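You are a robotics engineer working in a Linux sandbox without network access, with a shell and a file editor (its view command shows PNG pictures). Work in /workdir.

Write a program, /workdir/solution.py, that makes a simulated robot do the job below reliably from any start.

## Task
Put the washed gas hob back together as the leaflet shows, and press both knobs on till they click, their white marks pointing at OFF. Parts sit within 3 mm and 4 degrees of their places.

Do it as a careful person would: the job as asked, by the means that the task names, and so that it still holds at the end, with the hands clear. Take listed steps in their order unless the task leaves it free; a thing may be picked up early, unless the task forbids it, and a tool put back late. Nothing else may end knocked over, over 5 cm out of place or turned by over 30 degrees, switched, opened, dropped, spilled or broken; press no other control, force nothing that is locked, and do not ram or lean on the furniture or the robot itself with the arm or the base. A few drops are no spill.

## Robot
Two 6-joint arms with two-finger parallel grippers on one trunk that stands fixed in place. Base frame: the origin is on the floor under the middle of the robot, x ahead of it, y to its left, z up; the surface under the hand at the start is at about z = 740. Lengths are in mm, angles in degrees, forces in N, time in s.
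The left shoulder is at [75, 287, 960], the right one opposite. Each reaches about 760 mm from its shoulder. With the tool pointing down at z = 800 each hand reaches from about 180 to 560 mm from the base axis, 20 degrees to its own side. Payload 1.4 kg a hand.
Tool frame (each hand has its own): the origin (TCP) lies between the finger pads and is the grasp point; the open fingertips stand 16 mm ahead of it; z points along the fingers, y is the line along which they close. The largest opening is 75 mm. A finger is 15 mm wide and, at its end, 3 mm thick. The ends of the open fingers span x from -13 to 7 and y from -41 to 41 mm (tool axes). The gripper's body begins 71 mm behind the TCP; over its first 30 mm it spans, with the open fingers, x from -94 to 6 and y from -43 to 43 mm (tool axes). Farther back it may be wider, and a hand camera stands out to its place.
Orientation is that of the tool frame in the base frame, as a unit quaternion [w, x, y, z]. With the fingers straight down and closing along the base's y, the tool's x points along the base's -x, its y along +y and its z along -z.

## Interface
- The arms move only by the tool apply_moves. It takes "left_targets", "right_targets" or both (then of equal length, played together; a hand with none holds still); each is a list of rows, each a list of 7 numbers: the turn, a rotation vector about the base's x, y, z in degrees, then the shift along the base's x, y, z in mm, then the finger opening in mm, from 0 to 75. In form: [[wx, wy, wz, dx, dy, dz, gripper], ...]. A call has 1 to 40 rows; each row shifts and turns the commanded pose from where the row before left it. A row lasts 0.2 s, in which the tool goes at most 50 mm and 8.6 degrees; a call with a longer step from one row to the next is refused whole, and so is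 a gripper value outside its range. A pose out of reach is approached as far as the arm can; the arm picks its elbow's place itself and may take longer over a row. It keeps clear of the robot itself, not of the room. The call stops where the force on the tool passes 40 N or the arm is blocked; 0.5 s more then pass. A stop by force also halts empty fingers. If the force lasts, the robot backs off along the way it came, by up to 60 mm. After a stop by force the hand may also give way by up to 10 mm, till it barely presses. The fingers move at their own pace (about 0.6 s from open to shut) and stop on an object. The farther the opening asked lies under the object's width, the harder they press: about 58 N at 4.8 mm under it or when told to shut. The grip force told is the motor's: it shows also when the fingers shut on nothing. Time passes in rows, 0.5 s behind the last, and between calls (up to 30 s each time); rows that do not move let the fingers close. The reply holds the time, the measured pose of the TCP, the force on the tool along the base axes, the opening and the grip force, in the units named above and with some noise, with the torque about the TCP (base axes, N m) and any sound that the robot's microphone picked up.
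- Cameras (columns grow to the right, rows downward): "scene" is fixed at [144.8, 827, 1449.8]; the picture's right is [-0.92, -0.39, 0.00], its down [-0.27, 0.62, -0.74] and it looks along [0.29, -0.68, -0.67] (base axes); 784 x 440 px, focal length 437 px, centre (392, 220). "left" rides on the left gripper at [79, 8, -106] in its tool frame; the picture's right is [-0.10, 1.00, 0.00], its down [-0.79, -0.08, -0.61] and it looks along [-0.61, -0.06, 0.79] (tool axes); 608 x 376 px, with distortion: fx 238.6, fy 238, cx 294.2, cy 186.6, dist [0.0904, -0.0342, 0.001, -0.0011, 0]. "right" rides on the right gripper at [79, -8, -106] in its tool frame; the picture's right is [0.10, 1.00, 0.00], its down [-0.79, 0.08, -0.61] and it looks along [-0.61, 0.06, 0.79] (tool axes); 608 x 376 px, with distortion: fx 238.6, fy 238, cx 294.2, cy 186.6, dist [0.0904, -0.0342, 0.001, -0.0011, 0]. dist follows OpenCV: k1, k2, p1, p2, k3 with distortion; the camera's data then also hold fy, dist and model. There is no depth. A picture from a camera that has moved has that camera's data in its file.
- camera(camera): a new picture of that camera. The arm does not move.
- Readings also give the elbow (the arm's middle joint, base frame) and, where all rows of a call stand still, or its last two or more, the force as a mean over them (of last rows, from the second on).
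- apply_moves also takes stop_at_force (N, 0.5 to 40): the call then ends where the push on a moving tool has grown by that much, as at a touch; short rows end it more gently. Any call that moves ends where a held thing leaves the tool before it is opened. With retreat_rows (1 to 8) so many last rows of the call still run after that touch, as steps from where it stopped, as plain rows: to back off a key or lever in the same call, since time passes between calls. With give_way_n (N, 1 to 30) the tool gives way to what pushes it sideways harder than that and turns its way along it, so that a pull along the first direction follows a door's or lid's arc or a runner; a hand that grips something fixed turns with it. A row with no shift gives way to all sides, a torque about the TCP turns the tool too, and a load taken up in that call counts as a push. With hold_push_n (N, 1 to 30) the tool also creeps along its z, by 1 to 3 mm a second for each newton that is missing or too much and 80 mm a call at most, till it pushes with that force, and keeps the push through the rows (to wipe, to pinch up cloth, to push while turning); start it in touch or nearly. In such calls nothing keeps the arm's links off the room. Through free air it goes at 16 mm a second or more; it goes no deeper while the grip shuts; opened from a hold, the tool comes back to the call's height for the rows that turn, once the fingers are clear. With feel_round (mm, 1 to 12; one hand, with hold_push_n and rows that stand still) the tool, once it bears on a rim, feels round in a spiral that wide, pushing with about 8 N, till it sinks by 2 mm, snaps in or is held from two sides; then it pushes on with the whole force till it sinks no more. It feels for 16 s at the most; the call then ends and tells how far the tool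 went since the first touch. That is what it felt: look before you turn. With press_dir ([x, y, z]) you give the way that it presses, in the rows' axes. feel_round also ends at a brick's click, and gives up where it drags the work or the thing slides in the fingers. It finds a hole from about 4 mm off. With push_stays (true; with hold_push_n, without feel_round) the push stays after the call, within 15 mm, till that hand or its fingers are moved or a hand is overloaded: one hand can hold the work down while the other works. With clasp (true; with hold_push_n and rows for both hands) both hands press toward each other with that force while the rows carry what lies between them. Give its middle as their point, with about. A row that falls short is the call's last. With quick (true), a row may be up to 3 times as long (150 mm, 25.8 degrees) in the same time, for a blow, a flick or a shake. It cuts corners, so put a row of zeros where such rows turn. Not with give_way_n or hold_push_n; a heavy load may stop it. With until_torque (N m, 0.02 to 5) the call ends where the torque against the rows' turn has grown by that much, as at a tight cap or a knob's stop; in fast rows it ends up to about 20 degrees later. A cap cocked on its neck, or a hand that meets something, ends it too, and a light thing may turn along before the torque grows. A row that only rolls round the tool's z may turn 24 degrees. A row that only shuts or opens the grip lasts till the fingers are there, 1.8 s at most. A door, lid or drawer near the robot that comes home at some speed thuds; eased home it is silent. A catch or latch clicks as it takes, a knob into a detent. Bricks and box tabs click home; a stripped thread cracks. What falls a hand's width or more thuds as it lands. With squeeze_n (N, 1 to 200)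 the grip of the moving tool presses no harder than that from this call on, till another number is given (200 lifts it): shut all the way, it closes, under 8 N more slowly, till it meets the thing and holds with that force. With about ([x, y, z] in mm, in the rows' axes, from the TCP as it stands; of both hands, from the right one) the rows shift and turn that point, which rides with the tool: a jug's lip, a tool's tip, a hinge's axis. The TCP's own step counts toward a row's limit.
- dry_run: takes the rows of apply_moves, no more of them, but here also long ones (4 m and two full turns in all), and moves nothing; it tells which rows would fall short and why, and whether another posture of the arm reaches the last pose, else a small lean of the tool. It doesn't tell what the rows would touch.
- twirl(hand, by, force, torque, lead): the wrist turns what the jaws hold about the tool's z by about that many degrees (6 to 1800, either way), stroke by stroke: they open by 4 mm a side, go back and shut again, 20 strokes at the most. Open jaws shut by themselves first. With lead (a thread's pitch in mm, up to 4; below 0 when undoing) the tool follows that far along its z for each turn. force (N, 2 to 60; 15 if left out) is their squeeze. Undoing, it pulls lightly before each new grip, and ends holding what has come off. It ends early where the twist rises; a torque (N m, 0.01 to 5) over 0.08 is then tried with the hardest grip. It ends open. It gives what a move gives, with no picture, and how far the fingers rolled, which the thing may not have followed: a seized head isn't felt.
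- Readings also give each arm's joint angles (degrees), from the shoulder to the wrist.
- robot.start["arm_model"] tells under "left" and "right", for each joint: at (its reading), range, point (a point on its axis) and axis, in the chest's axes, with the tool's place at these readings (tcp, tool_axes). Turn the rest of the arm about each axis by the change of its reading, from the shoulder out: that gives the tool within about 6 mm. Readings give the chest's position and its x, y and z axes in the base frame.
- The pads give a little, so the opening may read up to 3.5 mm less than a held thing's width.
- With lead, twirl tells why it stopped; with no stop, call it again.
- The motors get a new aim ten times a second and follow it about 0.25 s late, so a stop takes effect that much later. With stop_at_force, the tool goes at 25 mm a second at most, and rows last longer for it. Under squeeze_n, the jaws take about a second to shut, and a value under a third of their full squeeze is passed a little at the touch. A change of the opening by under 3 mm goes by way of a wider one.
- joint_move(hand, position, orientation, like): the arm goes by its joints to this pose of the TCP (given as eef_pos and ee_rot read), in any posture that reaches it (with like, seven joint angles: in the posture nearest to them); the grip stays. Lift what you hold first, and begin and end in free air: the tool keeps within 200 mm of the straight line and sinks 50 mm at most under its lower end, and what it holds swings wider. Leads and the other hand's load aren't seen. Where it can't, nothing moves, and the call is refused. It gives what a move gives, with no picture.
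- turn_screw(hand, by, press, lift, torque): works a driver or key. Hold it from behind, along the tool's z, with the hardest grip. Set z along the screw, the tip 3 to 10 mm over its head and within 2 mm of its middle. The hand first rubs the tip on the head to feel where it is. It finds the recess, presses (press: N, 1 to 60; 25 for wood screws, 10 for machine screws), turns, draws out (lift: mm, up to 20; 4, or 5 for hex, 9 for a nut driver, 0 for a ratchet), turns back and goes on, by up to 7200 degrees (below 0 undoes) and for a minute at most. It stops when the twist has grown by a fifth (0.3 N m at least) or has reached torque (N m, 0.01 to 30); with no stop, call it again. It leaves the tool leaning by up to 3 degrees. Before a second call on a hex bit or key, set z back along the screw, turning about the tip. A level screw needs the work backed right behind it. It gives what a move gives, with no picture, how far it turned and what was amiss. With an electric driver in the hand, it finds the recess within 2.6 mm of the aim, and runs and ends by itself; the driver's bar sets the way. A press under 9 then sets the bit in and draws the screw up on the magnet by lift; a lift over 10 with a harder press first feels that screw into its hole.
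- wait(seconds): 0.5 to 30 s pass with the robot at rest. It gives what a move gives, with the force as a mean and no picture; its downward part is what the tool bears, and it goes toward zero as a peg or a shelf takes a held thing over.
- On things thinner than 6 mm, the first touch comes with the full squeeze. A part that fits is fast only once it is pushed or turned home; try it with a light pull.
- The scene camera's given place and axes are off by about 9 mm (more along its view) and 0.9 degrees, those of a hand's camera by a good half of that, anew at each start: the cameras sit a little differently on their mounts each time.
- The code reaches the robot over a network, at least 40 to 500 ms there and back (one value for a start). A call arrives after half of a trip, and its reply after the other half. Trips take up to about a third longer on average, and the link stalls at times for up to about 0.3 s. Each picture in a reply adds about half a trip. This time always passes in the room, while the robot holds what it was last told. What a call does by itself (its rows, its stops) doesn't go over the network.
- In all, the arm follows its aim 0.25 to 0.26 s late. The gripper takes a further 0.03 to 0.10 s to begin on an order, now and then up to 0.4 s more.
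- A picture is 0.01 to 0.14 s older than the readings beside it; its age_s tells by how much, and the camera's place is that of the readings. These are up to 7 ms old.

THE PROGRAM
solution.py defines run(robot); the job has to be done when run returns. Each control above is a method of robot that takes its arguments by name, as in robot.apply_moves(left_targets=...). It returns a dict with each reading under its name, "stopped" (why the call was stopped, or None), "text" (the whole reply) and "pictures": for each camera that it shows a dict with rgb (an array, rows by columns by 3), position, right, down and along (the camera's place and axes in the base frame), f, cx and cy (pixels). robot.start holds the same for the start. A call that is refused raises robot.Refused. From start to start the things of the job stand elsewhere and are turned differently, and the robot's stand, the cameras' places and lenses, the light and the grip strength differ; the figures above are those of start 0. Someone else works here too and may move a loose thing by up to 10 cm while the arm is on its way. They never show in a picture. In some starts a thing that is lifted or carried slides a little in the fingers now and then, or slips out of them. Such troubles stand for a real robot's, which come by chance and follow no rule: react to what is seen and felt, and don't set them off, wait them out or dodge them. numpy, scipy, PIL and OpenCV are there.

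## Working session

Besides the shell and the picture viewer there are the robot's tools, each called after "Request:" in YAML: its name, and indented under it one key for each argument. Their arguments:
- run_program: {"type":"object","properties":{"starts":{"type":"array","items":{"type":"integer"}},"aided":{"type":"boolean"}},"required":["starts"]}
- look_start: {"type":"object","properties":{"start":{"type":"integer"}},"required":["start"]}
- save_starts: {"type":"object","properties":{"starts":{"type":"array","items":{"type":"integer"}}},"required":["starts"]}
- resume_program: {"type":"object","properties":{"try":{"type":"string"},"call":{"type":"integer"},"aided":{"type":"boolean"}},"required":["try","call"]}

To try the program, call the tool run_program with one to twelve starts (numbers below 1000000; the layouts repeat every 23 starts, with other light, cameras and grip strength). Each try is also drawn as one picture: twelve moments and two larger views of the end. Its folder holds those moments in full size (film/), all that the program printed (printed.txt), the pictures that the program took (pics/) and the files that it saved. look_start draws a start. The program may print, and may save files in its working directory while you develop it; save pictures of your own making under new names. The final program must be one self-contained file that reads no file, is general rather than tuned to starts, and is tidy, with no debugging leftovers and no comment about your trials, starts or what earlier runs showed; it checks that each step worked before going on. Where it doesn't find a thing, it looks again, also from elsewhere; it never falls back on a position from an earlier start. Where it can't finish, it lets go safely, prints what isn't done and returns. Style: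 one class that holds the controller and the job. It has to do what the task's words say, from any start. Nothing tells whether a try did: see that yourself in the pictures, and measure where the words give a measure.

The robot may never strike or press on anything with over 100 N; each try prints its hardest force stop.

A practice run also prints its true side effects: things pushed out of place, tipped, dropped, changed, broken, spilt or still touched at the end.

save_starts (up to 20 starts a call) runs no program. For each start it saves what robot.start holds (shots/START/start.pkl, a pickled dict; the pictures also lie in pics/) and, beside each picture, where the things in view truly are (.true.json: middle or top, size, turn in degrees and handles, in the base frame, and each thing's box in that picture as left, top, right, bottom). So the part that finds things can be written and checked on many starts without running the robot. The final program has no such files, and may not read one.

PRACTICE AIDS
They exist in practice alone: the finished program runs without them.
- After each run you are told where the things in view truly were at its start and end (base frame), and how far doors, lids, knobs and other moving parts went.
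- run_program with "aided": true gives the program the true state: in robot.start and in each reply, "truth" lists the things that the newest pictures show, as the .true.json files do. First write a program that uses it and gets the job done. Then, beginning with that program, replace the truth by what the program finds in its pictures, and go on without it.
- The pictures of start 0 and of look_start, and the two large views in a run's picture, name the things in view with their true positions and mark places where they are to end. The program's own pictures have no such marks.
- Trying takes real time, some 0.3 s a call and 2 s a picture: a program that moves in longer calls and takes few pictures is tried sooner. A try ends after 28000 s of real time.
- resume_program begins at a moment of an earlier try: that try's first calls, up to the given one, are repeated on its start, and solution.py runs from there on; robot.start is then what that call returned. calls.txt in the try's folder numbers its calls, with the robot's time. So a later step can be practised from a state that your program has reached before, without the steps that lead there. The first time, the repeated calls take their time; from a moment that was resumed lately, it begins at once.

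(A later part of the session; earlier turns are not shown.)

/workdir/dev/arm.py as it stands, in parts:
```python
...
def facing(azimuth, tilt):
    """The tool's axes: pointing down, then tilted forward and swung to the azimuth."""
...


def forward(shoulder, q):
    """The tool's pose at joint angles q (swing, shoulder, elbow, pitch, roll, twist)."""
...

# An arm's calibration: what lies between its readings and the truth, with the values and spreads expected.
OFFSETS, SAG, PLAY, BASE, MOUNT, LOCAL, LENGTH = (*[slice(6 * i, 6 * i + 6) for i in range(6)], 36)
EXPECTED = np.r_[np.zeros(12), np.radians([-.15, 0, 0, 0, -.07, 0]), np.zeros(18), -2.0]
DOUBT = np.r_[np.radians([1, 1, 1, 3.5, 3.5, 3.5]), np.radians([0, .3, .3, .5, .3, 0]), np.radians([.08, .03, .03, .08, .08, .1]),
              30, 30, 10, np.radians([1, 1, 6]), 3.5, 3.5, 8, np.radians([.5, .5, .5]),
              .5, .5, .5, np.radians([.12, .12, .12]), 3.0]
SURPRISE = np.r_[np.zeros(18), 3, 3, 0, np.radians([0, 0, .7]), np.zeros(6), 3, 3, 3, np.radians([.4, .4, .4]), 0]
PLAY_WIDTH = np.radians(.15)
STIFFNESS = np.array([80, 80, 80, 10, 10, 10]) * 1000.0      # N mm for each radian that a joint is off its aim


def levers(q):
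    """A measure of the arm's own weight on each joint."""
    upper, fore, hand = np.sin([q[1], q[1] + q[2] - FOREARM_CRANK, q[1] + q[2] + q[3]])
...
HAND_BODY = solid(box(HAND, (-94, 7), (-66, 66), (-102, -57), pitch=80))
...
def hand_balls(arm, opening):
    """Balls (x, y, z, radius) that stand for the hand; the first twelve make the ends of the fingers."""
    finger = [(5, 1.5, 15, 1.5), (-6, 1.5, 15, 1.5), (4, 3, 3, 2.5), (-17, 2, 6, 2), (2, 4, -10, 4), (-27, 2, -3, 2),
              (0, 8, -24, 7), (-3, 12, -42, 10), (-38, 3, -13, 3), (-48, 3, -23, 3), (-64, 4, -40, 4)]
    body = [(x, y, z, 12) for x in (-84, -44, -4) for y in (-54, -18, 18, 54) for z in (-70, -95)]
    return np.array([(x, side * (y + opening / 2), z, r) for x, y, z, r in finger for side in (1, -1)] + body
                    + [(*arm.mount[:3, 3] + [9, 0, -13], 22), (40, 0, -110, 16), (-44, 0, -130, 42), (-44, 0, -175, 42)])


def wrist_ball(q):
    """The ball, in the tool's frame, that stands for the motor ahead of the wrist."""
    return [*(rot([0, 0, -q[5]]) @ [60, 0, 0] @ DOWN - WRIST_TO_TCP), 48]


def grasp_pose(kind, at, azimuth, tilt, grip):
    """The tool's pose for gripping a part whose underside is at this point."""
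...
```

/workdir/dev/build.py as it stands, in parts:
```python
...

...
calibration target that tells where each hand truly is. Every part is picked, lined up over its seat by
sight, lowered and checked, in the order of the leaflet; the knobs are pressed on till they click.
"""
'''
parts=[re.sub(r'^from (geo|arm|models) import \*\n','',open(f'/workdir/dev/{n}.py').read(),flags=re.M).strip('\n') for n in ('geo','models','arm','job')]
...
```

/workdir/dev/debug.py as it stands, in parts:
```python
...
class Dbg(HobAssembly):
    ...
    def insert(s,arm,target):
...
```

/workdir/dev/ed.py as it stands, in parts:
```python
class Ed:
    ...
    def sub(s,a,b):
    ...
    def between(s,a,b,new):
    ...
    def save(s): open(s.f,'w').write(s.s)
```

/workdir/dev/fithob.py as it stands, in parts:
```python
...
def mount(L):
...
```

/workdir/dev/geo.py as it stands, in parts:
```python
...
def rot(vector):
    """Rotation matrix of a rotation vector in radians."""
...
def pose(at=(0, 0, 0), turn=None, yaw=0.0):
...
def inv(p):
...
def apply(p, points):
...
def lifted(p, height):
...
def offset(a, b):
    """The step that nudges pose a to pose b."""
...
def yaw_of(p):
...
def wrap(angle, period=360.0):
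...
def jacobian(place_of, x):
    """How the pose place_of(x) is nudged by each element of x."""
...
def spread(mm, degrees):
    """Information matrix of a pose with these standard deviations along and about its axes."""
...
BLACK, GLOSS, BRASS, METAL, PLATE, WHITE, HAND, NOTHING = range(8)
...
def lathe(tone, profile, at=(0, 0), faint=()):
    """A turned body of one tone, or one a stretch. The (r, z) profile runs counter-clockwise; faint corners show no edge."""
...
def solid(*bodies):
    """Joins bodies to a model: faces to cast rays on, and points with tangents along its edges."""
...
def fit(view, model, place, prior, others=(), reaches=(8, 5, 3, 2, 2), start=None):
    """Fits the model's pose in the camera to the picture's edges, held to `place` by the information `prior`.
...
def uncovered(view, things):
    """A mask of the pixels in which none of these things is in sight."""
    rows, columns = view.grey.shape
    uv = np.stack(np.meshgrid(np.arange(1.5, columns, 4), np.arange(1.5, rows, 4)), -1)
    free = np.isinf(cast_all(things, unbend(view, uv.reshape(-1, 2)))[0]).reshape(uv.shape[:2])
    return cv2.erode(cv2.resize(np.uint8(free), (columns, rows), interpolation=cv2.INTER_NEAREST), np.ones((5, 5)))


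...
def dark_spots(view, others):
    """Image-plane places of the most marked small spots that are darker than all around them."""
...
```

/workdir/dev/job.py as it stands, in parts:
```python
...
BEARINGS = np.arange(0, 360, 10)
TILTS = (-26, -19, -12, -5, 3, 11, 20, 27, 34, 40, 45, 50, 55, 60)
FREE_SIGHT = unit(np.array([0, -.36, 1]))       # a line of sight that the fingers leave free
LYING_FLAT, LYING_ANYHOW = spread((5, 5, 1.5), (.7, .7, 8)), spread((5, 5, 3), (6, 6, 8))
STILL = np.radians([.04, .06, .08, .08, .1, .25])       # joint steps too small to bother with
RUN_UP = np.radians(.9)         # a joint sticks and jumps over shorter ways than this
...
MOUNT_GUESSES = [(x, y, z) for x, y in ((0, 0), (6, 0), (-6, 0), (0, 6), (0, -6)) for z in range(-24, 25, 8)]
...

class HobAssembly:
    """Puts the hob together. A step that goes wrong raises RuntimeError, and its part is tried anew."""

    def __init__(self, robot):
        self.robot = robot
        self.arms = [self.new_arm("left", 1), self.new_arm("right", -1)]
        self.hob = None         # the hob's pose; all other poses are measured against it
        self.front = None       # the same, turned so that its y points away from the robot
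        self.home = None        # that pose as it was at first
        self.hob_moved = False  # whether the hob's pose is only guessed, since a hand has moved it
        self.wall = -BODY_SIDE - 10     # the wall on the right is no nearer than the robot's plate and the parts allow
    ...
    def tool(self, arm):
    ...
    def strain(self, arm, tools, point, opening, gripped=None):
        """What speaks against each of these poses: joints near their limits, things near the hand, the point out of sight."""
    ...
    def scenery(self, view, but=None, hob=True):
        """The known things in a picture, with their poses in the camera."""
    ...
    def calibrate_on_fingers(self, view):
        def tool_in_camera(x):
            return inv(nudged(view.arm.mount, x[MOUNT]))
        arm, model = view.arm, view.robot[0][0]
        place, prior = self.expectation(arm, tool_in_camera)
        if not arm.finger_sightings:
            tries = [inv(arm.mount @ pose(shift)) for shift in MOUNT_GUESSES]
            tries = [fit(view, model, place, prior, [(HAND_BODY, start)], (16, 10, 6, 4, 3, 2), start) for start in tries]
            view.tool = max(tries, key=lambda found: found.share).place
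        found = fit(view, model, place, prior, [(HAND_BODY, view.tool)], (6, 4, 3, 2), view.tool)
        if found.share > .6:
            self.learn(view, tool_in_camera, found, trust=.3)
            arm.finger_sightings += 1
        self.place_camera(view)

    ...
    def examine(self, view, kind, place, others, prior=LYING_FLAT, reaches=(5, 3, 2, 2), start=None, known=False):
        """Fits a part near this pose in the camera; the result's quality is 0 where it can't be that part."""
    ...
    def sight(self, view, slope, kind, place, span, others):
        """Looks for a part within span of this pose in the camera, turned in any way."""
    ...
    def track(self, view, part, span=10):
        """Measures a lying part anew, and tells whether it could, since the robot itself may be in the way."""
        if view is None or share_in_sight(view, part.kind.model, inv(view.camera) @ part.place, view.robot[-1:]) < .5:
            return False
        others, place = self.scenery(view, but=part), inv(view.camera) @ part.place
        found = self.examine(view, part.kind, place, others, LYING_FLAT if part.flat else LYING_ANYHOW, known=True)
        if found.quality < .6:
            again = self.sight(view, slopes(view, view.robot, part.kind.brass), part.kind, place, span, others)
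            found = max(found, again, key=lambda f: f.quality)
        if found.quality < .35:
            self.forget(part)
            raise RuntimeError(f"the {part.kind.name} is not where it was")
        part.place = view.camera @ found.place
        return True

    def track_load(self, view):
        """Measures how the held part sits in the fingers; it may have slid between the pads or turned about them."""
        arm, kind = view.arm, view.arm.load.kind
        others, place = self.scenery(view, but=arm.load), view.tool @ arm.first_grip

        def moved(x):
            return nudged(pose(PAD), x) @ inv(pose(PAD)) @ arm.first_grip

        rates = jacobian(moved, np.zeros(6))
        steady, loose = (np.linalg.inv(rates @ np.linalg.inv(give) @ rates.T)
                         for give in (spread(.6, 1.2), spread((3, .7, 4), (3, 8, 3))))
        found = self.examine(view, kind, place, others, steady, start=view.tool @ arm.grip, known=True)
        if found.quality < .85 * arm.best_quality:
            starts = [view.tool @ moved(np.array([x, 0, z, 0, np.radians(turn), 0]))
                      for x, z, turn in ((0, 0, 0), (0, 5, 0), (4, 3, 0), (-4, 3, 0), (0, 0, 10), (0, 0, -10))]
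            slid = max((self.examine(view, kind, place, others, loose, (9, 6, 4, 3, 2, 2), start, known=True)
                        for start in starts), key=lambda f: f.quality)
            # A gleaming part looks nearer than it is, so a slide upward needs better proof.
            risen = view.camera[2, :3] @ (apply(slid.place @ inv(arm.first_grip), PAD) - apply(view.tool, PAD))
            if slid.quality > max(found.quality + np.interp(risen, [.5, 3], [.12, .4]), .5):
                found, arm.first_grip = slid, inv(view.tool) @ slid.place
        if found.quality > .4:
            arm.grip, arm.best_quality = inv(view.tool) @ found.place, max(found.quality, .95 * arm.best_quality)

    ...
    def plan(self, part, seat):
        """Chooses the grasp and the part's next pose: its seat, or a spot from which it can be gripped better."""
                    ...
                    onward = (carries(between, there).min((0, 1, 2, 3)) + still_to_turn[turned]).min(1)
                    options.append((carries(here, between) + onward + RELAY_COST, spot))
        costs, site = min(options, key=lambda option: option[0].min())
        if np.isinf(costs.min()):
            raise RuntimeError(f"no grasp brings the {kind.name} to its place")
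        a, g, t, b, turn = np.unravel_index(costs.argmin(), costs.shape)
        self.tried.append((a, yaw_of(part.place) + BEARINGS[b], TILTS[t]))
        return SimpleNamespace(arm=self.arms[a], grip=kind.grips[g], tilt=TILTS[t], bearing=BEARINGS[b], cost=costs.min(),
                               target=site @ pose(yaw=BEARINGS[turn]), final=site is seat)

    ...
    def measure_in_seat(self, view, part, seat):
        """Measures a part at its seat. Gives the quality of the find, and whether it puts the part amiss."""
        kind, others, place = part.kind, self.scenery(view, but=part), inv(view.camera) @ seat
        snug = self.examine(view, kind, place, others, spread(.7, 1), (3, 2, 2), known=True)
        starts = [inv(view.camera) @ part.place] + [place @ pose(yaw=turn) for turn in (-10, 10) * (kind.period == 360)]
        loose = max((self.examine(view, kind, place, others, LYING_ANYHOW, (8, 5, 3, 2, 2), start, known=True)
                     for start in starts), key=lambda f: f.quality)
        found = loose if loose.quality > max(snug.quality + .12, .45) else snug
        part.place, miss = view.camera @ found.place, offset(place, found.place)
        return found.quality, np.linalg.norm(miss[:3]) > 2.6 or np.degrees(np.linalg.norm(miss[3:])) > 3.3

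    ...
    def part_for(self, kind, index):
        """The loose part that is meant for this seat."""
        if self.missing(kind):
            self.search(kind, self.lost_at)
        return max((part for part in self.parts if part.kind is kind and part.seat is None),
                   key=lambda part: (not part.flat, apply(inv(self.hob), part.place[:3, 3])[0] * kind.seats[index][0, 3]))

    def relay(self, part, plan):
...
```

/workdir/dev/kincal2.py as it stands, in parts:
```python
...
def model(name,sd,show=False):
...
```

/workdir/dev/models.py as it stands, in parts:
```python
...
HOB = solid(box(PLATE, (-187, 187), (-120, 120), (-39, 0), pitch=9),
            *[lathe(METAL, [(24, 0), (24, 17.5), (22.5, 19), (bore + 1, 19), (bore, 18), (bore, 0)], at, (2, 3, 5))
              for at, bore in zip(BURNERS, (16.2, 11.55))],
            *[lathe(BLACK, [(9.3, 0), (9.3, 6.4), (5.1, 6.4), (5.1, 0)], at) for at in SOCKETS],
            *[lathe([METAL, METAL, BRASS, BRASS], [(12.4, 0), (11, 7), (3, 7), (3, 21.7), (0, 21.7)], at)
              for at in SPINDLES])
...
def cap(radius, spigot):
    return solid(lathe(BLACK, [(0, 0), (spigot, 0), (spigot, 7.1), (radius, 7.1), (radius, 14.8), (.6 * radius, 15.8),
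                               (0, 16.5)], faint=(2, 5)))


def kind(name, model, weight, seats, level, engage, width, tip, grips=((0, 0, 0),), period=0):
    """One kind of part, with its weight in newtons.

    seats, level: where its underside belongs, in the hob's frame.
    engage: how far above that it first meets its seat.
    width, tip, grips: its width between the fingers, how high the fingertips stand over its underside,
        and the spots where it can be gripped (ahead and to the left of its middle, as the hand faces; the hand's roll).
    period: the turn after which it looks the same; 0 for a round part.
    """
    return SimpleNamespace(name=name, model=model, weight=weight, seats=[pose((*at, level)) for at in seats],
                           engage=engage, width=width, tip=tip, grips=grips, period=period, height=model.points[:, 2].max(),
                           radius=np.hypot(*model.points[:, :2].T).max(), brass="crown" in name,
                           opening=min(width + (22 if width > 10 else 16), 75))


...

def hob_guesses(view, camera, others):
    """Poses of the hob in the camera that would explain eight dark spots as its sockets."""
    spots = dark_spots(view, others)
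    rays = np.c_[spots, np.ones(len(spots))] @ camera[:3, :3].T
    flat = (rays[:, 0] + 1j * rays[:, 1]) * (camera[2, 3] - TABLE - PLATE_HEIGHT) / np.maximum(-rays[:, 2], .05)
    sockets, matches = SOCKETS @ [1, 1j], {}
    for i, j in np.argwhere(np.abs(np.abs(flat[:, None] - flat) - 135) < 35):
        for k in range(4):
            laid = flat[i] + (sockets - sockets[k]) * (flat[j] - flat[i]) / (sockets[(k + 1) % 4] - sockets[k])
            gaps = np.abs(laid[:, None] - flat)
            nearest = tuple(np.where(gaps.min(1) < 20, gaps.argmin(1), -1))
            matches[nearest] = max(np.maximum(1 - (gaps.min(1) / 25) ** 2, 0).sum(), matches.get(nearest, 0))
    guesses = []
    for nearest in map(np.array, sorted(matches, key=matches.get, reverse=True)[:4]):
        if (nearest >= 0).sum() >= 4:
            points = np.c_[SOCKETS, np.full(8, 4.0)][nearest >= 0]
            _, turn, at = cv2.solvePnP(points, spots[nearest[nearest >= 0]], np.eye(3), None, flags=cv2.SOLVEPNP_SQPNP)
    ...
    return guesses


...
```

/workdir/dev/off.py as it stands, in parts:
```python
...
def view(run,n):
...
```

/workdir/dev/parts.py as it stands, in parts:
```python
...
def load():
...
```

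```bash
cd /workdir; W=170 dev/lg 041_start86 425 440 ; echo ...; W=170 dev/lg 041_start109 76 100 'examine'; echo ...;  W=170 dev/lg 041_start109 366 378 'examine'
```

```text
425 drive [-1.6 -0.2 -0.4] err [-0.1 0.4 -0.8] bias [0. -0.8 0.7 0.3 0. -0.]
426 look 170 left hob 0.76 207 innov [-0.1 0.4 0 | 0 0 -0.0]
426 load q 0.41 0.45 [0.1 -0.1 0.3 | 0.3 0.3 -0.2] off [0.8 2.9 17.4 | 2.1 -0.5 -0.0]
427 press [-3.2 1.3 -18.8] err [2.3 -1.7 1.9] bias [0. -0.8 0.7 0.3 0. -0.] F [0.3 -0.4 2.1]
428 look 171 left hob 0.82 185 innov [0.1 -0.5 0 | 0.1 0 0.0]
428 load q 0.61 0.00 [0.1 0 0.3 | 0.2 0.3 -0.2] off [1.3 1.4 0.4 | 1.3 -0.3 -0.3]
431 REPLY ['heard: snap']
431 PRESSED True [2.19, -0.77, 10.34]
433 REPLY ["left hand out of reach, approached as far as the arm can: row 1 (row 1: the arm can't take that pose from this posture; short by 0 mm and 4.0 degrees)"]
433 fingers 47 47.0 moved [0.7 0.6 0.6]
435 drive [-0.3 -0.6 50.1] err [-5.3 3.1 -3.1] bias [0. -0.6 0.3 0.2 0. -0.]
436 look 172 left hob 0.87 284 innov [0.4 0.6 0.5 | 0 0 -0.1]
436 examine hob knob q 0.80 share 0.80 n 100 [0.1 0.1 0 | -0.1 -0.2 -0.1]
436 examine hob knob q 0.85 share 0.85 n 96 [1.2 0.8 -0.4 | 0.6 -1.6 -0.1]
436 examine hob knob q 0.86 share 0.86 n 97 [1.3 1.0 -0.5 | 0.9 -1.8 0.1]
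436 examine hob knob q 0.85 share 0.85 n 96 [1.2 0.9 -0.4 | 0.7 -1.7 -0.2]
436 SEATED hob knob True [0.1 0.1 0 | -0.1 -0.2 -0.1]
436 INSTALL hob knob 1 real 666 cpu 100
436 PLAN hob knob right grip (0, 0, 0) tilt 11 az 18 -> 66 cost 1.2 final [321.8 -1.7 800.] 0.3s
437 cross left [220. 430. 1020.] err [-3.1 -0.9 -2.5]
438 cross right [361.9 -264.9 814.9] err [-0.2 -2.5 0.5]
439 look 173 right hob 0.89 90 innov [0.8 0 0 | -0.1 0 -0.1]
439 examine hob knob q 0.98 share 0.98 n 157 [-1.9 -0.4 -0.2 | -0.1 -0.2 -3.4]
440 drive [2.1 4. -18.5] err [1.1 0.6 0.3] bias [0. 0. -0.1 -0. -0.1 -0.]
...
76 fingers 17.5 17.5 moved [-0.1 -0. 0.]
77 drive [-0.4 0.3 35.1] err [-0.3 -2.6 -3.3] bias [-0.1 -0.3 0. -0.2 0.2 -0.1]
78 look 31 right hob 0.84 429 innov [-0.3 0.7 0.2 | 0 0 -0.1]
78 SEATED drip ring True [1.1 -0.6 -0.3 | 0.1 0 0.0]
78 INSTALL large burner crown 0 real 160 cpu 45
78 PLAN large burner crown left grip (0, 0, 0) tilt 45 az -150 -> -14 cost 6.9 final [423. 197. 802.] 0.7s
79 cross right [220. -329.6 1020.] err [1.4 0.4 1.4]
81 cross left [214. -209.1 803.1] err [2.8 0.4 -1.3]
82 look 32 left hob 0.00 0 innov [0.2 1.0 -0.4 | -0.1 0 -0.1]
83 drive [-4.7 -5.1 -14.7] err [0.1 0.6 0.2] bias [0.1 -0. -0.3 0.3 -0.2 -0.]
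84 REPLY ["left hand out of reach, approached as far as the arm can: row 4 (row 4: the arm would meet the robot's body; short by 3.0 mm and 0 degrees)"]
84 TROUBLE the left arm was stopped: left hand out of reach, approached as far as the arm can
84 RECOVER left None 74.9
85 fingers 75 74.9 moved [-0.1 0.3 -2.]
87 drive [-1.2 0. 39.6] err [0.7 1.7 -1.4] bias [0.1 -0.2 -0.1 0.1 -0.2 -0.]
87 RECOVER right None 17.5
87 PLAN large burner crown right grip (0, 0, 0) tilt -12 az 40 -> -40 cost 7.4 RELAY [311. 92.2 791.] 0.7s
89 cross left [220. 430.4 1020.] err [1.7 -0.8 1.6]
90 cross right [207.3 -217.5 806.3] err [2.5 0.6 1.1]
91 look 33 right hob 0.00 0 innov [0.1 -0.5 0 | 0 0 0.1]
92 drive [-2.6 5. -19.5] err [-0.6 0.4 -0.3] bias [-0. -0.2 -0. -0.1 0.2 0.1]
93 drive [0.7 -0.5 -21.6] err [1.5 1.2 1.1] bias [-0. -0.2 0.1 -0.2 0.2 0.1]
94 look 34 right hob 0.00 0 innov [0 0 0 | 0 0 0.0]
94 trim [-1.4 -1.5] None
95 drive [-1.3 -1.4 0.8] err [-0.5 -0.1 -0.1] bias [-0. -0.2 0.1 -0.2 0.1 0.1]
96 look 35 right hob 0.00 0 innov [0 0 0 | 0 0 0.0]
97 drive [0.8 -0.1 -2.] err [-0.1 1.3 -0.2] bias [-0. -0.1 0. -0.1 0.1 0.1]
98 look 36 right hob 0.00 0 innov [0 0 0 | 0 0 0.0]
99 fingers 0 56.2 moved [-0.1 -0.2 -0.1]
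100 drive [-0.1 0.3 25.1] err [-0.7 -1.4 -0.] bias [-0. -0.1 -0. -0.2 0.1 0.1]
...
366 look 142 left hob 0.85 130 innov [-0.2 0 -0.2 | 0 0 0.0]
366 load q 0.58 0.61 [0.2 0.3 0.9 | 0.1 0.3 -0.1] off [0.2 0.1 0.1 | -0.5 -0.1 0.0]
370 REPLY ['heard: snap']
370 PRESSED True [2.24, -2.76, 10.89]
372 REPLY ["left hand out of reach, approached as far as the arm can: row 1 (row 1: the arm can't take that pose from this posture; short by 0 mm and 4.0 degrees)"]
372 fingers 47 47.5 moved [0.8 -0.2 0.1]
374 drive [-0.5 -0.5 49.9] err [-3.3 2.1 -3.1] bias [0.1 -0.2 -0.1 0.2 -0. -0.]
375 look 143 left hob 0.90 214 innov [0.2 -0.4 0.3 | 0.1 0 0.0]
375 SEATED hob knob True [0 0 -0.2 | -0.2 -0.3 -0.2]
375 INSTALL hob knob 1 real 587 cpu 89
375 PLAN hob knob right grip (0, 0, 0) tilt 11 az 10 -> 66 cost 1.2 final [320.4 -0.4 800.] 0.3s
376 cross left [220. 430.4 1020.] err [-1.4 -1.5 -1.5]
377 cross right [359.2 -263.1 814.8] err [0.2 -1. 2.3]
378 look 144 right hob 0.83 69 innov [0.1 -0.1 0.1 | 0 0 0.0]
```

```bash
cd /workdir; python3 - <<'E'
import pickle,numpy as np
np.set_printoptions(precision=1,suppress=True,linewidth=200)
for run,a,b in (('041_start86',420,437),('041_start109',360,376)):
    for r in pickle.load(open(f'runs/{run}/rec.pkl','rb')):
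        if a<=r['n']<=b: print(r['n'],r['side'],np.degrees(r['q']),np.degrees(r['aim']))
E
grep -h "PLAN hob knob" runs/041_start86/log.txt runs/041_start109/log.txt; sed -n '430,436p' runs/041_start86/calls.txt | cut -c1-400; python3 - <<'E'
import pickle
s=pickle.load(open('/workdir/shots/0/start.pkl','rb'))
for j in s['arm_model']['left']['joints'] if 'joints' in s['arm_model']['left'] else s['arm_model']['left']: print(j)
E
```

```text
421 1 [-22.6  -6.6 145.8   8.6  -9.8 -20. ] [-22.3  -7.4 146.2   9.3  -9.4 -20.1]
423 1 [-22.7  -6.6 146.1   8.5  -9.7 -20. ] [-22.6  -7.4 146.5   9.3  -9.7 -19.5]
425 1 [-22.8  -6.5 146.2   8.6  -9.6 -19.7] [-22.6  -7.4 146.7   9.2 -10.2 -19.3]
427 1 [-22.8  -2.9 147.8   4.2  -9.8 -19.7] [-22.7  -2.9 148.7   4.5  -9.6 -19.7]
435 1 [-22.7 -11.3 142.1  18.9  -9.9 -19.9] [-22.8 -12.1 141.5  19.3  -9.8 -19.8]
437 1 [ 39.2 -17.4 108.8  69.5  -4.1 -18.7] [ 39.  -17.4 108.2  69.9  -4.2 -18.5]
361 1 [-19.9  -5.7 143.7  12.1 -16.1 -30.3] [-19.8  -5.8 143.7  12.8 -16.6 -30.4]
363 1 [-19.9  -5.6 143.7  12.2 -16.1 -30.4] [-19.9  -5.9 143.8  12.8 -16.2 -30.3]
365 1 [-19.9  -1.  145.1   8.5 -16.1 -30.3] [-19.8  -0.3 145.6   8.1 -16.2 -30.4]
374 1 [-19.7  -8.5 139.   22.8 -16.1 -30.4] [-19.5  -9.2 138.3  23.3 -16.  -30.3]
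376 1 [ 39.3 -17.5 108.6  69.9  -4.2 -18.1] [ 39.4 -17.4 108.   70.1  -4.1 -18.2]
383 774 PLAN hob knob right grip (0, 0, 0) tilt -5 az 58 -> 20 cost 9.3 RELAY [ 295.4 -218.2  739.8] 2.5s
400 811 PLAN hob knob left grip (0, 0, 0) tilt 27 az -70 -> -44 cost 2.4 final [301.5 183.1 800. ] 0.3s
436 881 PLAN hob knob right grip (0, 0, 0) tilt 11 az 18 -> 66 cost 1.2 final [321.8  -1.7 800. ] 0.3s
327 673 PLAN hob knob right grip (0, 0, 0) tilt -5 az 56 -> 30 cost 9.5 RELAY [ 292.9 -216.1  740. ] 2.2s
344 708 PLAN hob knob left grip (0, 0, 0) tilt 27 az -70 -> -54 cost 2.3 final [301.6 184.7 800. ] 0.3s
375 772 PLAN hob knob right grip (0, 0, 0) tilt 11 az 10 -> 66 cost 1.2 final [320.4  -0.4 800. ] 0.3s
430 872.5 s apply_moves
431 874.2 s apply_moves
432 876.4 s apply_moves
433 877.9 s apply_moves
434 878.7 s joint_move
435 881.4 s apply_moves
436 881.6 s camera
at
range
point
axis
slides
tcp
tool_axes
```

```bash
cd /workdir/dev; cp job.py job_pre_tidy.py; for f in geo models arm job; do awk -v f=$f 'length($0)>120 {print f":"NR": "$0}' $f.py; done
```

```text
geo:85:     """A turned body of one tone, or one a stretch. The (r, z) profile runs counter-clockwise; faint corners show no edge."""
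geo:364:         depths.append(cv2.erode(cv2.GaussianBlur(light, (0, 0), 1), circle) - cv2.GaussianBlur(light, (0, 0), radius / 4))
models:23:                  (5.35, 13.7, 17.35), (4.15, 14.9, 17.35), (5.35, 13.7, 28.6), (4.15, 14.9, 28.6), (4.15, 13.7, 29.8))], 1.5),
models:32:     return solid(lathe(BRASS, [(bore, 0), (spigot, 0), (spigot, 8.2), (radius, 8.2), (radius, 19), (bore, 19), (bore, 0)],
models:51:                            engage=engage, width=width, tip=tip, grips=grips, period=period, height=model.points[:, 2].max(),
arm:43: DOUBT = np.r_[np.radians([1, 1, 1, 3.5, 3.5, 3.5]), np.radians([0, .3, .3, .5, .3, 0]), np.radians([.08, .03, .03, .08, .08, .1]),
arm:64:     return heading @ forward(0, q)[:3, :3] @ jacobian(lambda angles: forward(0, angles) @ pose(point), q)[:3] / STIFFNESS
arm:118:                     + [(*arm.mount[:3, 3] + [9, 0, -13], 22), (40, 0, -110, 16), (-44, 0, -130, 42), (-44, 0, -175, 42)])
job:76:             arm.command = pose(arm.command[:3, 3] + pieces * shift, rot(np.radians(pieces * turn)) @ arm.command[:3, :3])
job:89:         arm.posture, arm.width, arm.parked = reply[arm.name + "_joint angles"], reply[arm.name + "_gripper_width"], False
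job:147:         """Shifts a frame on the tool a little sideways, and turns it, by the wrist, which moves more finely than the arm."""
job:220:         """What speaks against each of these poses: joints near their limits, things near the hand, the point out of sight."""
job:268:                 things.append((part.kind.model, view.tool @ arm.grip if part is arm.load else inv(view.camera) @ part.place))
job:296:             tries = [fit(view, model, place, prior, [(HAND_BODY, start)], (16, 10, 6, 4, 3, 2), start) for start in tries]
job:313:             tries = [fit(view, HOB, place, prior, others, start=guess) for guess in hob_guesses(view, view.camera, others)
job:326:         tries = [fit(view, HOB, guess, spread(20, 6), view.robot) for guess in hob_guesses(view, view.camera, view.robot)]
job:336:         rough = [pose((x, y, 0), yaw=turn) for x, y in ((0, 0), (0, 12), (0, -12), (12, 0), (-12, 0)) for turn in range(-12, 13, 4)]
job:339:             found = max((fit(view, HOB, place, spread((15, 15, 1), (.3, .3, 8)), others, (12, 8, 5, 3, 2, 2), place @ start)
job:357:         tools = [pose(point, facing(outward + a, t)) @ pose(-apply(arm.mount, FREE_SIGHT * distance)) for a, t in choices]
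job:421:             return max((self.examine(view, kind, place @ pose(yaw=turn), others) for turn in (0, 180)), key=lambda f: f.quality)
job:428:         uv = np.array([(u, v) for u in range(44, view.grey.shape[1], 87) for v in range(40, view.grey.shape[0] - 80, 70)])
job:433:                 found = self.sight(view, slope, kind, inv(view.camera) @ pose(at), .16 * distance ** 2 / (eye[2] - level), others)
job:458:         return all(np.linalg.norm((part.place - place)[:2, 3]) > share * (min(part.kind.radius, 75) + min(kind.radius, 75))
job:462:         """Looks for a missing part: first round its last place, then everywhere, taking stock of all loose parts anew."""
job:539:                 costs[a, g][:, usable] = self.strain(arm, tools, place[:3, 3], kind.opening, part).reshape(len(TILTS), -1)
job:571:         return SimpleNamespace(arm=self.arms[a], grip=kind.grips[g], tilt=TILTS[t], bearing=BEARINGS[b], cost=costs.min(),
job:584:             return lifted(grasp_pose(kind, part.place[:3, 3], yaw_of(part.place) + plan.bearing, plan.tilt, plan.grip), height)
job:588:             if np.linalg.norm(offset(planned, part.place)[:3]) > 20 or abs(wrap(yaw_of(part.place) - yaw_of(planned))) > 12:
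job:650:         """Lowers the held part, by the shoulder alone till it is in its seat's mouth, and then straight down until it rests."""
job:743:         """Tells whether the spindles are in reach. If not, lays a part aside or, once all is clear, pulls the hob nearer."""
job:772:         """Tells whether the hob has come to this pose. If not, pulls (sense -1) or pushes (1) the end that lags behind."""
job:827:                    key=lambda part: (not part.flat, apply(inv(self.hob), part.place[:3, 3])[0] * kind.seats[index][0, 3]))
```

```bash
cd /workdir/dev; PYTHONPATH=. python3 - <<'E'
from ed import Ed
e=Ed('geo.py')
e.sub('''    """A turned body of one tone, or one a stretch. The (r, z) profile runs counter-clockwise; faint corners show no edge."""''',
'''    """A turned body of one tone, or one a stretch. Its (r, z) profile runs anticlockwise; faint corners don't show."""''')
e.sub('''        depths.append(cv2.erode(cv2.GaussianBlur(light, (0, 0), 1), circle) - cv2.GaussianBlur(light, (0, 0), radius / 4))
''','''        around = cv2.erode(cv2.GaussianBlur(light, (0, 0), 1), circle)
        depths.append(around - cv2.GaussianBlur(light, (0, 0), radius / 4))
''')
e.save()
e=Ed('models.py')
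e.sub('''                 (5.35, 13.7, 17.35), (4.15, 14.9, 17.35), (5.35, 13.7, 28.6), (4.15, 14.9, 28.6), (4.15, 13.7, 29.8))], 1.5),
''','''                 (5.35, 13.7, 17.35), (4.15, 14.9, 17.35),
                 (5.35, 13.7, 28.6), (4.15, 14.9, 28.6), (4.15, 13.7, 29.8))], pitch=1.5),
''')
e.between('''    return solid(lathe(BRASS, [(bore, 0)''','\n\n\ndef cap','''    profile = [(bore, 0), (spigot, 0), (spigot, 8.2), (radius, 8.2), (radius, 19), (bore, 19), (bore, 0)]
    return solid(lathe(BRASS, profile, faint=(0, 2)))''')
e.between('''    return solid(lathe(BLACK, [(0, 0), (spigot, 0)''','\n\n\ndef kind','''    profile = [(0, 0), (spigot, 0), (spigot, 7.1), (radius, 7.1), (radius, 14.8), (.6 * radius, 15.8), (0, 16.5)]
    return solid(lathe(BLACK, profile, faint=(2, 5)))''')
e.between('''                           engage=engage''','\n\n\nKINDS','''                           engage=engage, width=width, tip=tip, grips=grips, period=period, brass="crown" in name,
                           height=model.points[:, 2].max(), radius=np.hypot(*model.points[:, :2].T).max(),
                           opening=min(width + (22 if width > 10 else 16), 75))''')
e.save()
e=Ed('arm.py')
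e.between('''# An arm's calibration''','PLAY_WIDTH =','''# An arm's calibration: what lies between its readings and the truth, with the values and spreads expected.
# OFFSETS, SAG and PLAY act on the joints; BASE, MOUNT and LOCAL nudge the shoulder, the camera and the tool.
OFFSETS, SAG, PLAY, BASE, MOUNT, LOCAL, LENGTH = (*[slice(6 * i, 6 * i + 6) for i in range(6)], 36)
EXPECTED = np.r_[np.zeros(12), np.radians([-.15, 0, 0, 0, -.07, 0]), np.zeros(18), -2.0]
DOUBT = np.r_[np.radians([1, 1, 1, 3.5, 3.5, 3.5]),
              np.radians([0, .3, .3, .5, .3, 0]),
              np.radians([.08, .03, .03, .08, .08, .1]),
              30, 30, 10, np.radians([1, 1, 6]),
              3.5, 3.5, 8, np.radians([.5, .5, .5]),
              .5, .5, .5, np.radians([.12, .12, .12]),
              3.0]
SURPRISE = np.r_[np.zeros(18), 3, 3, 0, np.radians([0, 0, .7]), np.zeros(6), 3, 3, 3, np.radians([.4, .4, .4]), 0]
''')
e.sub('''    return heading @ forward(0, q)[:3, :3] @ jacobian(lambda angles: forward(0, angles) @ pose(point), q)[:3] / STIFFNESS
''','''    rates = forward(0, q)[:3, :3] @ jacobian(lambda angles: forward(0, angles) @ pose(point), q)[:3]
    return heading @ rates / STIFFNESS
''')
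e.between('''    return np.array([(x, side * (y + opening / 2), z, r)''','\n\n\ndef wrist_ball','''    camera = [(*arm.mount[:3, 3] + [9, 0, -13], 22), (40, 0, -110, 16)]
    motor = [(-44, 0, -130, 42), (-44, 0, -175, 42)]
    both = [(x, side * (y + opening / 2), z, r) for x, y, z, r in finger for side in (1, -1)]
    return np.array(both + body + camera + motor)''')
e.save()
e=Ed('job.py')
e.sub('''            arm.command = pose(arm.command[:3, 3] + pieces * shift, rot(np.radians(pieces * turn)) @ arm.command[:3, :3])
''','''            axes = rot(np.radians(pieces * turn)) @ arm.command[:3, :3]
            arm.command = pose(arm.command[:3, 3] + pieces * shift, axes)
''')
e.sub('''        arm.posture, arm.width, arm.parked = reply[arm.name + "_joint angles"], reply[arm.name + "_gripper_width"], False
''','''        arm.posture, arm.width = reply[arm.name + "_joint angles"], reply[arm.name + "_gripper_width"]
        arm.parked = False
''')
e.sub('''"""Shifts a frame on the tool a little sideways, and turns it, by the wrist, which moves more finely than the arm."""''',
'''"""Shifts a frame on the tool a little sideways, and turns it, by the wrist, which is finer than the arm."""''')
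e.sub('''"""What speaks against each of these poses: joints near their limits, things near the hand, the point out of sight."""''',
'''"""What speaks against each pose: joints near their limits, things near the hand, the point out of sight."""''')
e.sub('''                things.append((part.kind.model, view.tool @ arm.grip if part is arm.load else inv(view.camera) @ part.place))
''','''                place = view.tool @ arm.grip if part is arm.load else inv(view.camera) @ part.place
                things.append((part.kind.model, place))
''')
e.sub('''            tries = [inv(arm.mount @ pose(shift)) for shift in MOUNT_GUESSES]
            tries = [fit(view, model, place, prior, [(HAND_BODY, start)], (16, 10, 6, 4, 3, 2), start) for start in tries]
''','''            tries = [fit(view, model, place, prior, [(HAND_BODY, start)], (16, 10, 6, 4, 3, 2), start)
                     for start in (inv(arm.mount @ pose(shift)) for shift in MOUNT_GUESSES)]
''')
e.sub('''            tries = [fit(view, HOB, place, prior, others, start=guess) for guess in hob_guesses(view, view.camera, others)
''','''            tries = [fit(view, HOB, place, prior, others, start=guess) for guess in hob_guesses(view, others)
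''')
e.sub('''hob_guesses(view, view.camera, view.robot)''','''hob_guesses(view, view.robot)''')
e.sub('''        rough = [pose((x, y, 0), yaw=turn) for x, y in ((0, 0), (0, 12), (0, -12), (12, 0), (-12, 0)) for turn in range(-12, 13, 4)]
        for starts in (rough, [pose()]):
            place, others = inv(view.camera) @ self.hob, self.scenery(view, hob=False)
            found = max((fit(view, HOB, place, spread((15, 15, 1), (.3, .3, 8)), others, (12, 8, 5, 3, 2, 2), place @ start)
                         for start in starts), key=lambda f: f.share)
''','''        rough = [pose((x, y, 0), yaw=turn) for x, y in ((0, 0), (0, 12), (0, -12), (12, 0), (-12, 0))
                 for turn in range(-12, 13, 4)]
        for starts in (rough, [pose()]):
            place, others = inv(view.camera) @ self.hob, self.scenery(view, hob=False)
            found = max((fit(view, HOB, place, SLID_ON_TABLE, others, (12, 8, 5, 3, 2, 2), place @ start)
                         for start in starts), key=lambda f: f.share)
''')
e.sub('''STILL = np.radians''','''SLID_ON_TABLE = spread((15, 15, 1), (.3, .3, 8))
STILL = np.radians''')
e.sub('''        tools = [pose(point, facing(outward + a, t)) @ pose(-apply(arm.mount, FREE_SIGHT * distance)) for a, t in choices]
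''','''        back = pose(-apply(arm.mount, FREE_SIGHT * distance))
        tools = [pose(point, facing(outward + a, t)) @ back for a, t in choices]
''')
e.sub('''            return max((self.examine(view, kind, place @ pose(yaw=turn), others) for turn in (0, 180)), key=lambda f: f.quality)
        return self.examine(view, kind, place, others)
''','''        ends = (0, 180) if kind.period == 360 else (0,)
        return clearest(self.examine(view, kind, place @ pose(yaw=turn), others) for turn in ends)
''')
e.sub('''        uv = np.array([(u, v) for u in range(44, view.grey.shape[1], 87) for v in range(40, view.grey.shape[0] - 80, 70)])
''','''        rows, columns = view.grey.shape
        uv = np.array([(u, v) for u in range(44, columns, 87) for v in range(40, rows - 80, 70)])
''')
e.sub('''                found = self.sight(view, slope, kind, inv(view.camera) @ pose(at), .16 * distance ** 2 / (eye[2] - level), others)
''','''                span = .16 * distance ** 2 / (eye[2] - level)
                found = self.sight(view, slope, kind, inv(view.camera) @ pose(at), span, others)
''')
e.sub('''        return all(np.linalg.norm((part.place - place)[:2, 3]) > share * (min(part.kind.radius, 75) + min(kind.radius, 75))
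                   for part in self.parts if part is not but and part.seat is None)
''','''        """Whether a part of this kind would lie clear of the loose parts here, by this share of their two radii."""
        return all(np.linalg.norm((part.place - place)[:2, 3]) / share
                   > min(part.kind.radius, 75) + min(kind.radius, 75)
                   for part in self.parts if part is not but and part.seat is None)
''')
e.sub('''"""Looks for a missing part: first round its last place, then everywhere, taking stock of all loose parts anew."""''',
'''"""Looks for a missing part: round its last place, then everywhere, taking stock of all loose parts anew."""''')
e.sub('''                costs[a, g][:, usable] = self.strain(arm, tools, place[:3, 3], kind.opening, part).reshape(len(TILTS), -1)
''','''                strains = self.strain(arm, tools, place[:3, 3], kind.opening, part)
                costs[a, g][:, usable] = strains.reshape(len(TILTS), -1)
''')
e.sub('''        return SimpleNamespace(arm=self.arms[a], grip=kind.grips[g], tilt=TILTS[t], bearing=BEARINGS[b], cost=costs.min(),
''','''        return SimpleNamespace(arm=self.arms[a], grip=kind.grips[g], tilt=TILTS[t], bearing=BEARINGS[b],
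''')
e.sub('''target=site @ pose(yaw=BEARINGS[turn]), final=site is seat)''','''target=site @ pose(yaw=BEARINGS[turn]), final=site is seat, cost=costs.min())''')
e.sub('''            return lifted(grasp_pose(kind, part.place[:3, 3], yaw_of(part.place) + plan.bearing, plan.tilt, plan.grip), height)
''','''            azimuth = yaw_of(part.place) + plan.bearing
            return lifted(grasp_pose(kind, part.place[:3, 3], azimuth, plan.tilt, plan.grip), height)
''')
e.sub('''            if np.linalg.norm(offset(planned, part.place)[:3]) > 20 or abs(wrap(yaw_of(part.place) - yaw_of(planned))) > 12:
''','''            change = inv(planned) @ part.place
            if np.linalg.norm(change[:3, 3]) > 20 or abs(yaw_of(change)) > 12:
''')
e.sub('''"""Lowers the held part, by the shoulder alone till it is in its seat's mouth, and then straight down until it rests."""''',
'''"""Lowers the held part, by the shoulder alone till it is in its seat's mouth, then straight till it rests."""''')
e.sub('''"""Tells whether the spindles are in reach. If not, lays a part aside or, once all is clear, pulls the hob nearer."""''',
'''"""Tells whether the spindles are in reach. If not, lays a part aside or, with all clear, pulls the hob."""''')
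e.sub('''"""Tells whether the hob has come to this pose. If not, pulls (sense -1) or pushes (1) the end that lags behind."""''',
'''"""Tells whether the hob has come to this pose. If not, pulls (sense -1) or pushes (1) the end that lags."""''')
e.sub('''        return max((part for part in self.parts if part.kind is kind and part.seat is None),
                   key=lambda part: (not part.flat, apply(inv(self.hob), part.place[:3, 3])[0] * kind.seats[index][0, 3]))
''','''        side = kind.seats[index][0, 3]
        return max((part for part in self.parts if part.kind is kind and part.seat is None),
                   key=lambda part: (not part.flat, side * apply(inv(self.hob), part.place[:3, 3])[0]))
''')
e.sub('''            found = max(found, again, key=lambda f: f.quality)''','''            found = clearest([found, again])''')
e.sub('''            slid = max((self.examine(view, kind, place, others, loose, (9, 6, 4, 3, 2, 2), start, known=True)
                        for start in starts), key=lambda f: f.quality)''','''            slid = clearest(self.examine(view, kind, place, others, loose, (9, 6, 4, 3, 2, 2), start, known=True)
                            for start in starts)''')
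e.sub('''        loose = max((self.examine(view, kind, place, others, LYING_ANYHOW, (8, 5, 3, 2, 2), start, known=True)
                     for start in starts), key=lambda f: f.quality)''','''        loose = clearest(self.examine(view, kind, place, others, LYING_ANYHOW, (8, 5, 3, 2, 2), start, known=True)
                         for start in starts)''')
e.sub('''

class HobAssembly:''','''

def clearest(finds):
    return max(finds, key=lambda found: found.quality)


class HobAssembly:''')
e.save()
e=Ed('models.py')
e.sub('def hob_guesses(view, camera, others):','def hob_guesses(view, others):')
e.sub('''    spots = dark_spots(view, others)
''','''    camera, spots = view.camera, dark_spots(view, others)
''')
e.save()
e=Ed('build.py')
e.sub('''the knobs are pressed on till they click.
''','''the knobs are pressed on till they click.
Where the spindles lie out of reach, the hob is drawn nearer for the last steps and pushed back afterwards.
''')
e.save()
E
grep -n "hob_guesses" *.py | grep -v solution_ | grep -v job_; for f in geo models arm job; do awk -v f=$f 'length($0)>120 {print f":"NR": "$0}' $f.py; done; cd ..; python3 dev/build.py; python3 -c "import solution"; python3 dev/survtest.py 041_start86 2>&1 | tail -5
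```

```text
job.py:321:            tries = [fit(view, HOB, place, prior, others, start=guess) for guess in hob_guesses(view, others)
job.py:334:        tries = [fit(view, HOB, guess, spread(20, 6), view.robot) for guess in hob_guesses(view, view.robot)]
models.py:70:def hob_guesses(view, others):
041_start86 missing [] bad [] minq 0.43
```

```bash
cd /workdir; cp solution.py dev/solution_v4.py; cat > solution.py <<'F'
import sys; sys.path.insert(0,'/workdir/dev'); import debug
def run(robot): debug.run(robot,stop=None,drops=(.03,.3))
F
```

```text
(no output)
```

Request:
run_program:
  starts: [25,27]
  aided: true

```text
start 25: the program ran to its end; ended at 813 s after 332 calls; force stops 0; side effects: none; picture: runs/042_start25/film.png
truly, at the start (base frame, mm): gas hob middle [580.0, -61.0, 776.0], turned -89.0 degrees; drip ring middle [429.0, 377.0, 748.0], turned -168.0 degrees; large burner crown middle [335.0, -291.0, 749.0], turned -42.0 degrees; large burner cap middle [429.0, 237.0, 748.0], turned 15.0 degrees; pan support middle [697.0, 281.0, 765.0], turned 169.0 degrees; knob bezel middle [386.0, -195.0, 744.0], turned 145.0 degrees; drip ring middle [417.0, -448.0, 748.0], turned -77.0 degrees; small burner crown middle [368.0, 85.0, 749.0], turned 146.0 degrees; small burner cap middle [450.0, -299.0, 748.0], turned -94.0 degrees; pan support middle [689.0, -358.0, 765.0], turned -100.0 degrees; knob bezel middle [369.0, -119.0, 744.0], turned -27.0 degrees; hob knob middle [414.0, -18.0, 755.0], turned -155.0 degrees; hob knob middle [558.0, -449.0, 755.0], turned 67.0 degrees; potato middle [580.0, 740.0, 937.0], turned 90.0 degrees
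truly, at the end (base frame, mm): gas hob middle [580.0, -61.0, 776.0], turned -89.0 degrees; drip ring middle [613.0, 32.0, 798.0], turned 132.0 degrees; large burner crown middle [613.0, 32.0, 811.0], turned 42.0 degrees; large burner cap middle [429.0, 237.0, 748.0], turned 15.0 degrees; pan support middle [697.0, 281.0, 765.0], turned 169.0 degrees; knob bezel middle [386.0, -195.0, 744.0], turned 145.0 degrees; drip ring middle [616.0, -154.0, 798.0], turned 10.0 degrees; small burner crown middle [430.0, 94.0, 749.0], turned 63.0 degrees; small burner cap middle [450.0, -299.0, 748.0], turned -94.0 degrees; pan support middle [689.0, -358.0, 765.0], turned -100.0 degrees; knob bezel middle [369.0, -119.0, 744.0], turned -27.0 degrees; hob knob middle [414.0, -18.0, 755.0], turned -155.0 degrees; hob knob middle [558.0, -449.0, 755.0], turned 67.0 degrees
Trying again: dropped on purpose
Trying again: dropped on purpose
Trying again: dropped on purpose
Trying again: dropped on purpose
Trying again: the small burner crown is not where it was
Trying again: the small burner crown is not where it was
Trying again: the small burner crown is not where it was
Trying again: the small burner crown is not where it was
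Trying again: the small burner crown is not where it was
Trying again: the small burner crown is not where it was
Trying again: the small burner crown is not where it was
Trying again: the small burner crown is not where it was
Trying again: the small burner crown is not where it was
Trying again: the fingers closed to 0.0 mm on the small burner crown
Trying again: the small burner crown is not where it was
Trying again: the small burner crown is not where it was
Trying again: the small burner crown is not where it was
Not in place: small burner crown, large burner cap, small burner cap, pan support, pan support, knob bezel, knob bezel, hob knob, hob knob

start 27: the program ran to its end; ended at 2591 s after 1315 calls; force stops 0; side effects: none; picture: runs/042_start27/film.png
truly, at the start (base frame, mm): gas hob middle [487.0, -27.0, 776.0], turned -88.0 degrees; drip ring middle [289.0, 371.0, 748.0], turned 140.0 degrees; large burner crown middle [267.0, -293.0, 749.0], turned 83.0 degrees; large burner cap middle [309.0, 136.0, 748.0], turned -176.0 degrees; pan support middle [515.0, 276.0, 765.0], turned 103.0 degrees; knob bezel middle [312.0, 29.0, 744.0], turned -115.0 degrees; drip ring middle [328.0, -409.0, 748.0], turned -178.0 degrees; small burner crown middle [321.0, 243.0, 749.0], turned 56.0 degrees; small burner cap middle [283.0, -215.0, 748.0], turned -80.0 degrees; pan support middle [499.0, -381.0, 765.0], turned -164.0 degrees; knob bezel middle [298.0, -102.0, 744.0], turned -58.0 degrees; hob knob middle [298.0, -35.0, 755.0], turned 96.0 degrees; hob knob middle [358.0, -297.0, 755.0], turned -51.0 degrees
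truly, at the end (base frame, mm): gas hob middle [487.0, -27.0, 776.0], turned -88.0 degrees; drip ring middle [518.0, 67.0, 798.0], turned 164.0 degrees; large burner crown middle [518.0, 67.0, 811.0], turned 58.0 degrees; large burner cap middle [518.0, 67.0, 822.0], turned -125.0 degrees; pan support middle [515.0, 276.0, 765.0], turned 103.0 degrees; knob bezel middle [312.0, 29.0, 744.0], turned -115.0 degrees; drip ring middle [525.0, -119.0, 798.0], turned -90.0 degrees; small burner crown middle [526.0, -120.0, 819.0], turned -43.0 degrees; small burner cap middle [249.0, -236.0, 748.0], turned -71.0 degrees; pan support middle [499.0, -381.0, 765.0], turned -164.0 degrees; knob bezel middle [298.0, -102.0, 744.0], turned -58.0 degrees; hob knob middle [298.0, -35.0, 755.0], turned 96.0 degrees; hob knob middle [358.0, -297.0, 755.0], turned -51.0 degrees; colander middle [180.0, 780.0, 953.0], turned 110.0 degrees
Trying again: dropped on purpose
Trying again: dropped on purpose
Trying again: dropped on purpose
Trying again: dropped on purpose
Trying again: the small burner crown does not go down into its place
Trying again: the fingers closed to 0.0 mm on the small burner crown
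Trying again: the small burner crown does not go down into its place
Trying again: dropped on purpose
Trying again: dropped on purpose
Trying again: the small burner cap does not go down into its place
Trying again: the small burner cap does not go down into its place
Trying again: the small burner cap does not go down into its place
Trying again: the small burner cap does not go down into its place
Trying again: the small burner cap does not go down into its place
Trying again: the small burner cap does not go down into its place
Trying again: the small burner cap does not go down into its place
Trying again: the small burner cap does not go down into its place
Trying again: the small burner cap does not go down into its place
Trying again: the small burner cap does not go down into its place
Trying again: the small burner cap does not go down into its place
Trying again: the small burner cap does not go down into its place
Trying again: the small burner cap does not go down into its place
Not in place: small burner cap, pan support, pan support, knob bezel, knob bezel, hob knob, hob knob
```

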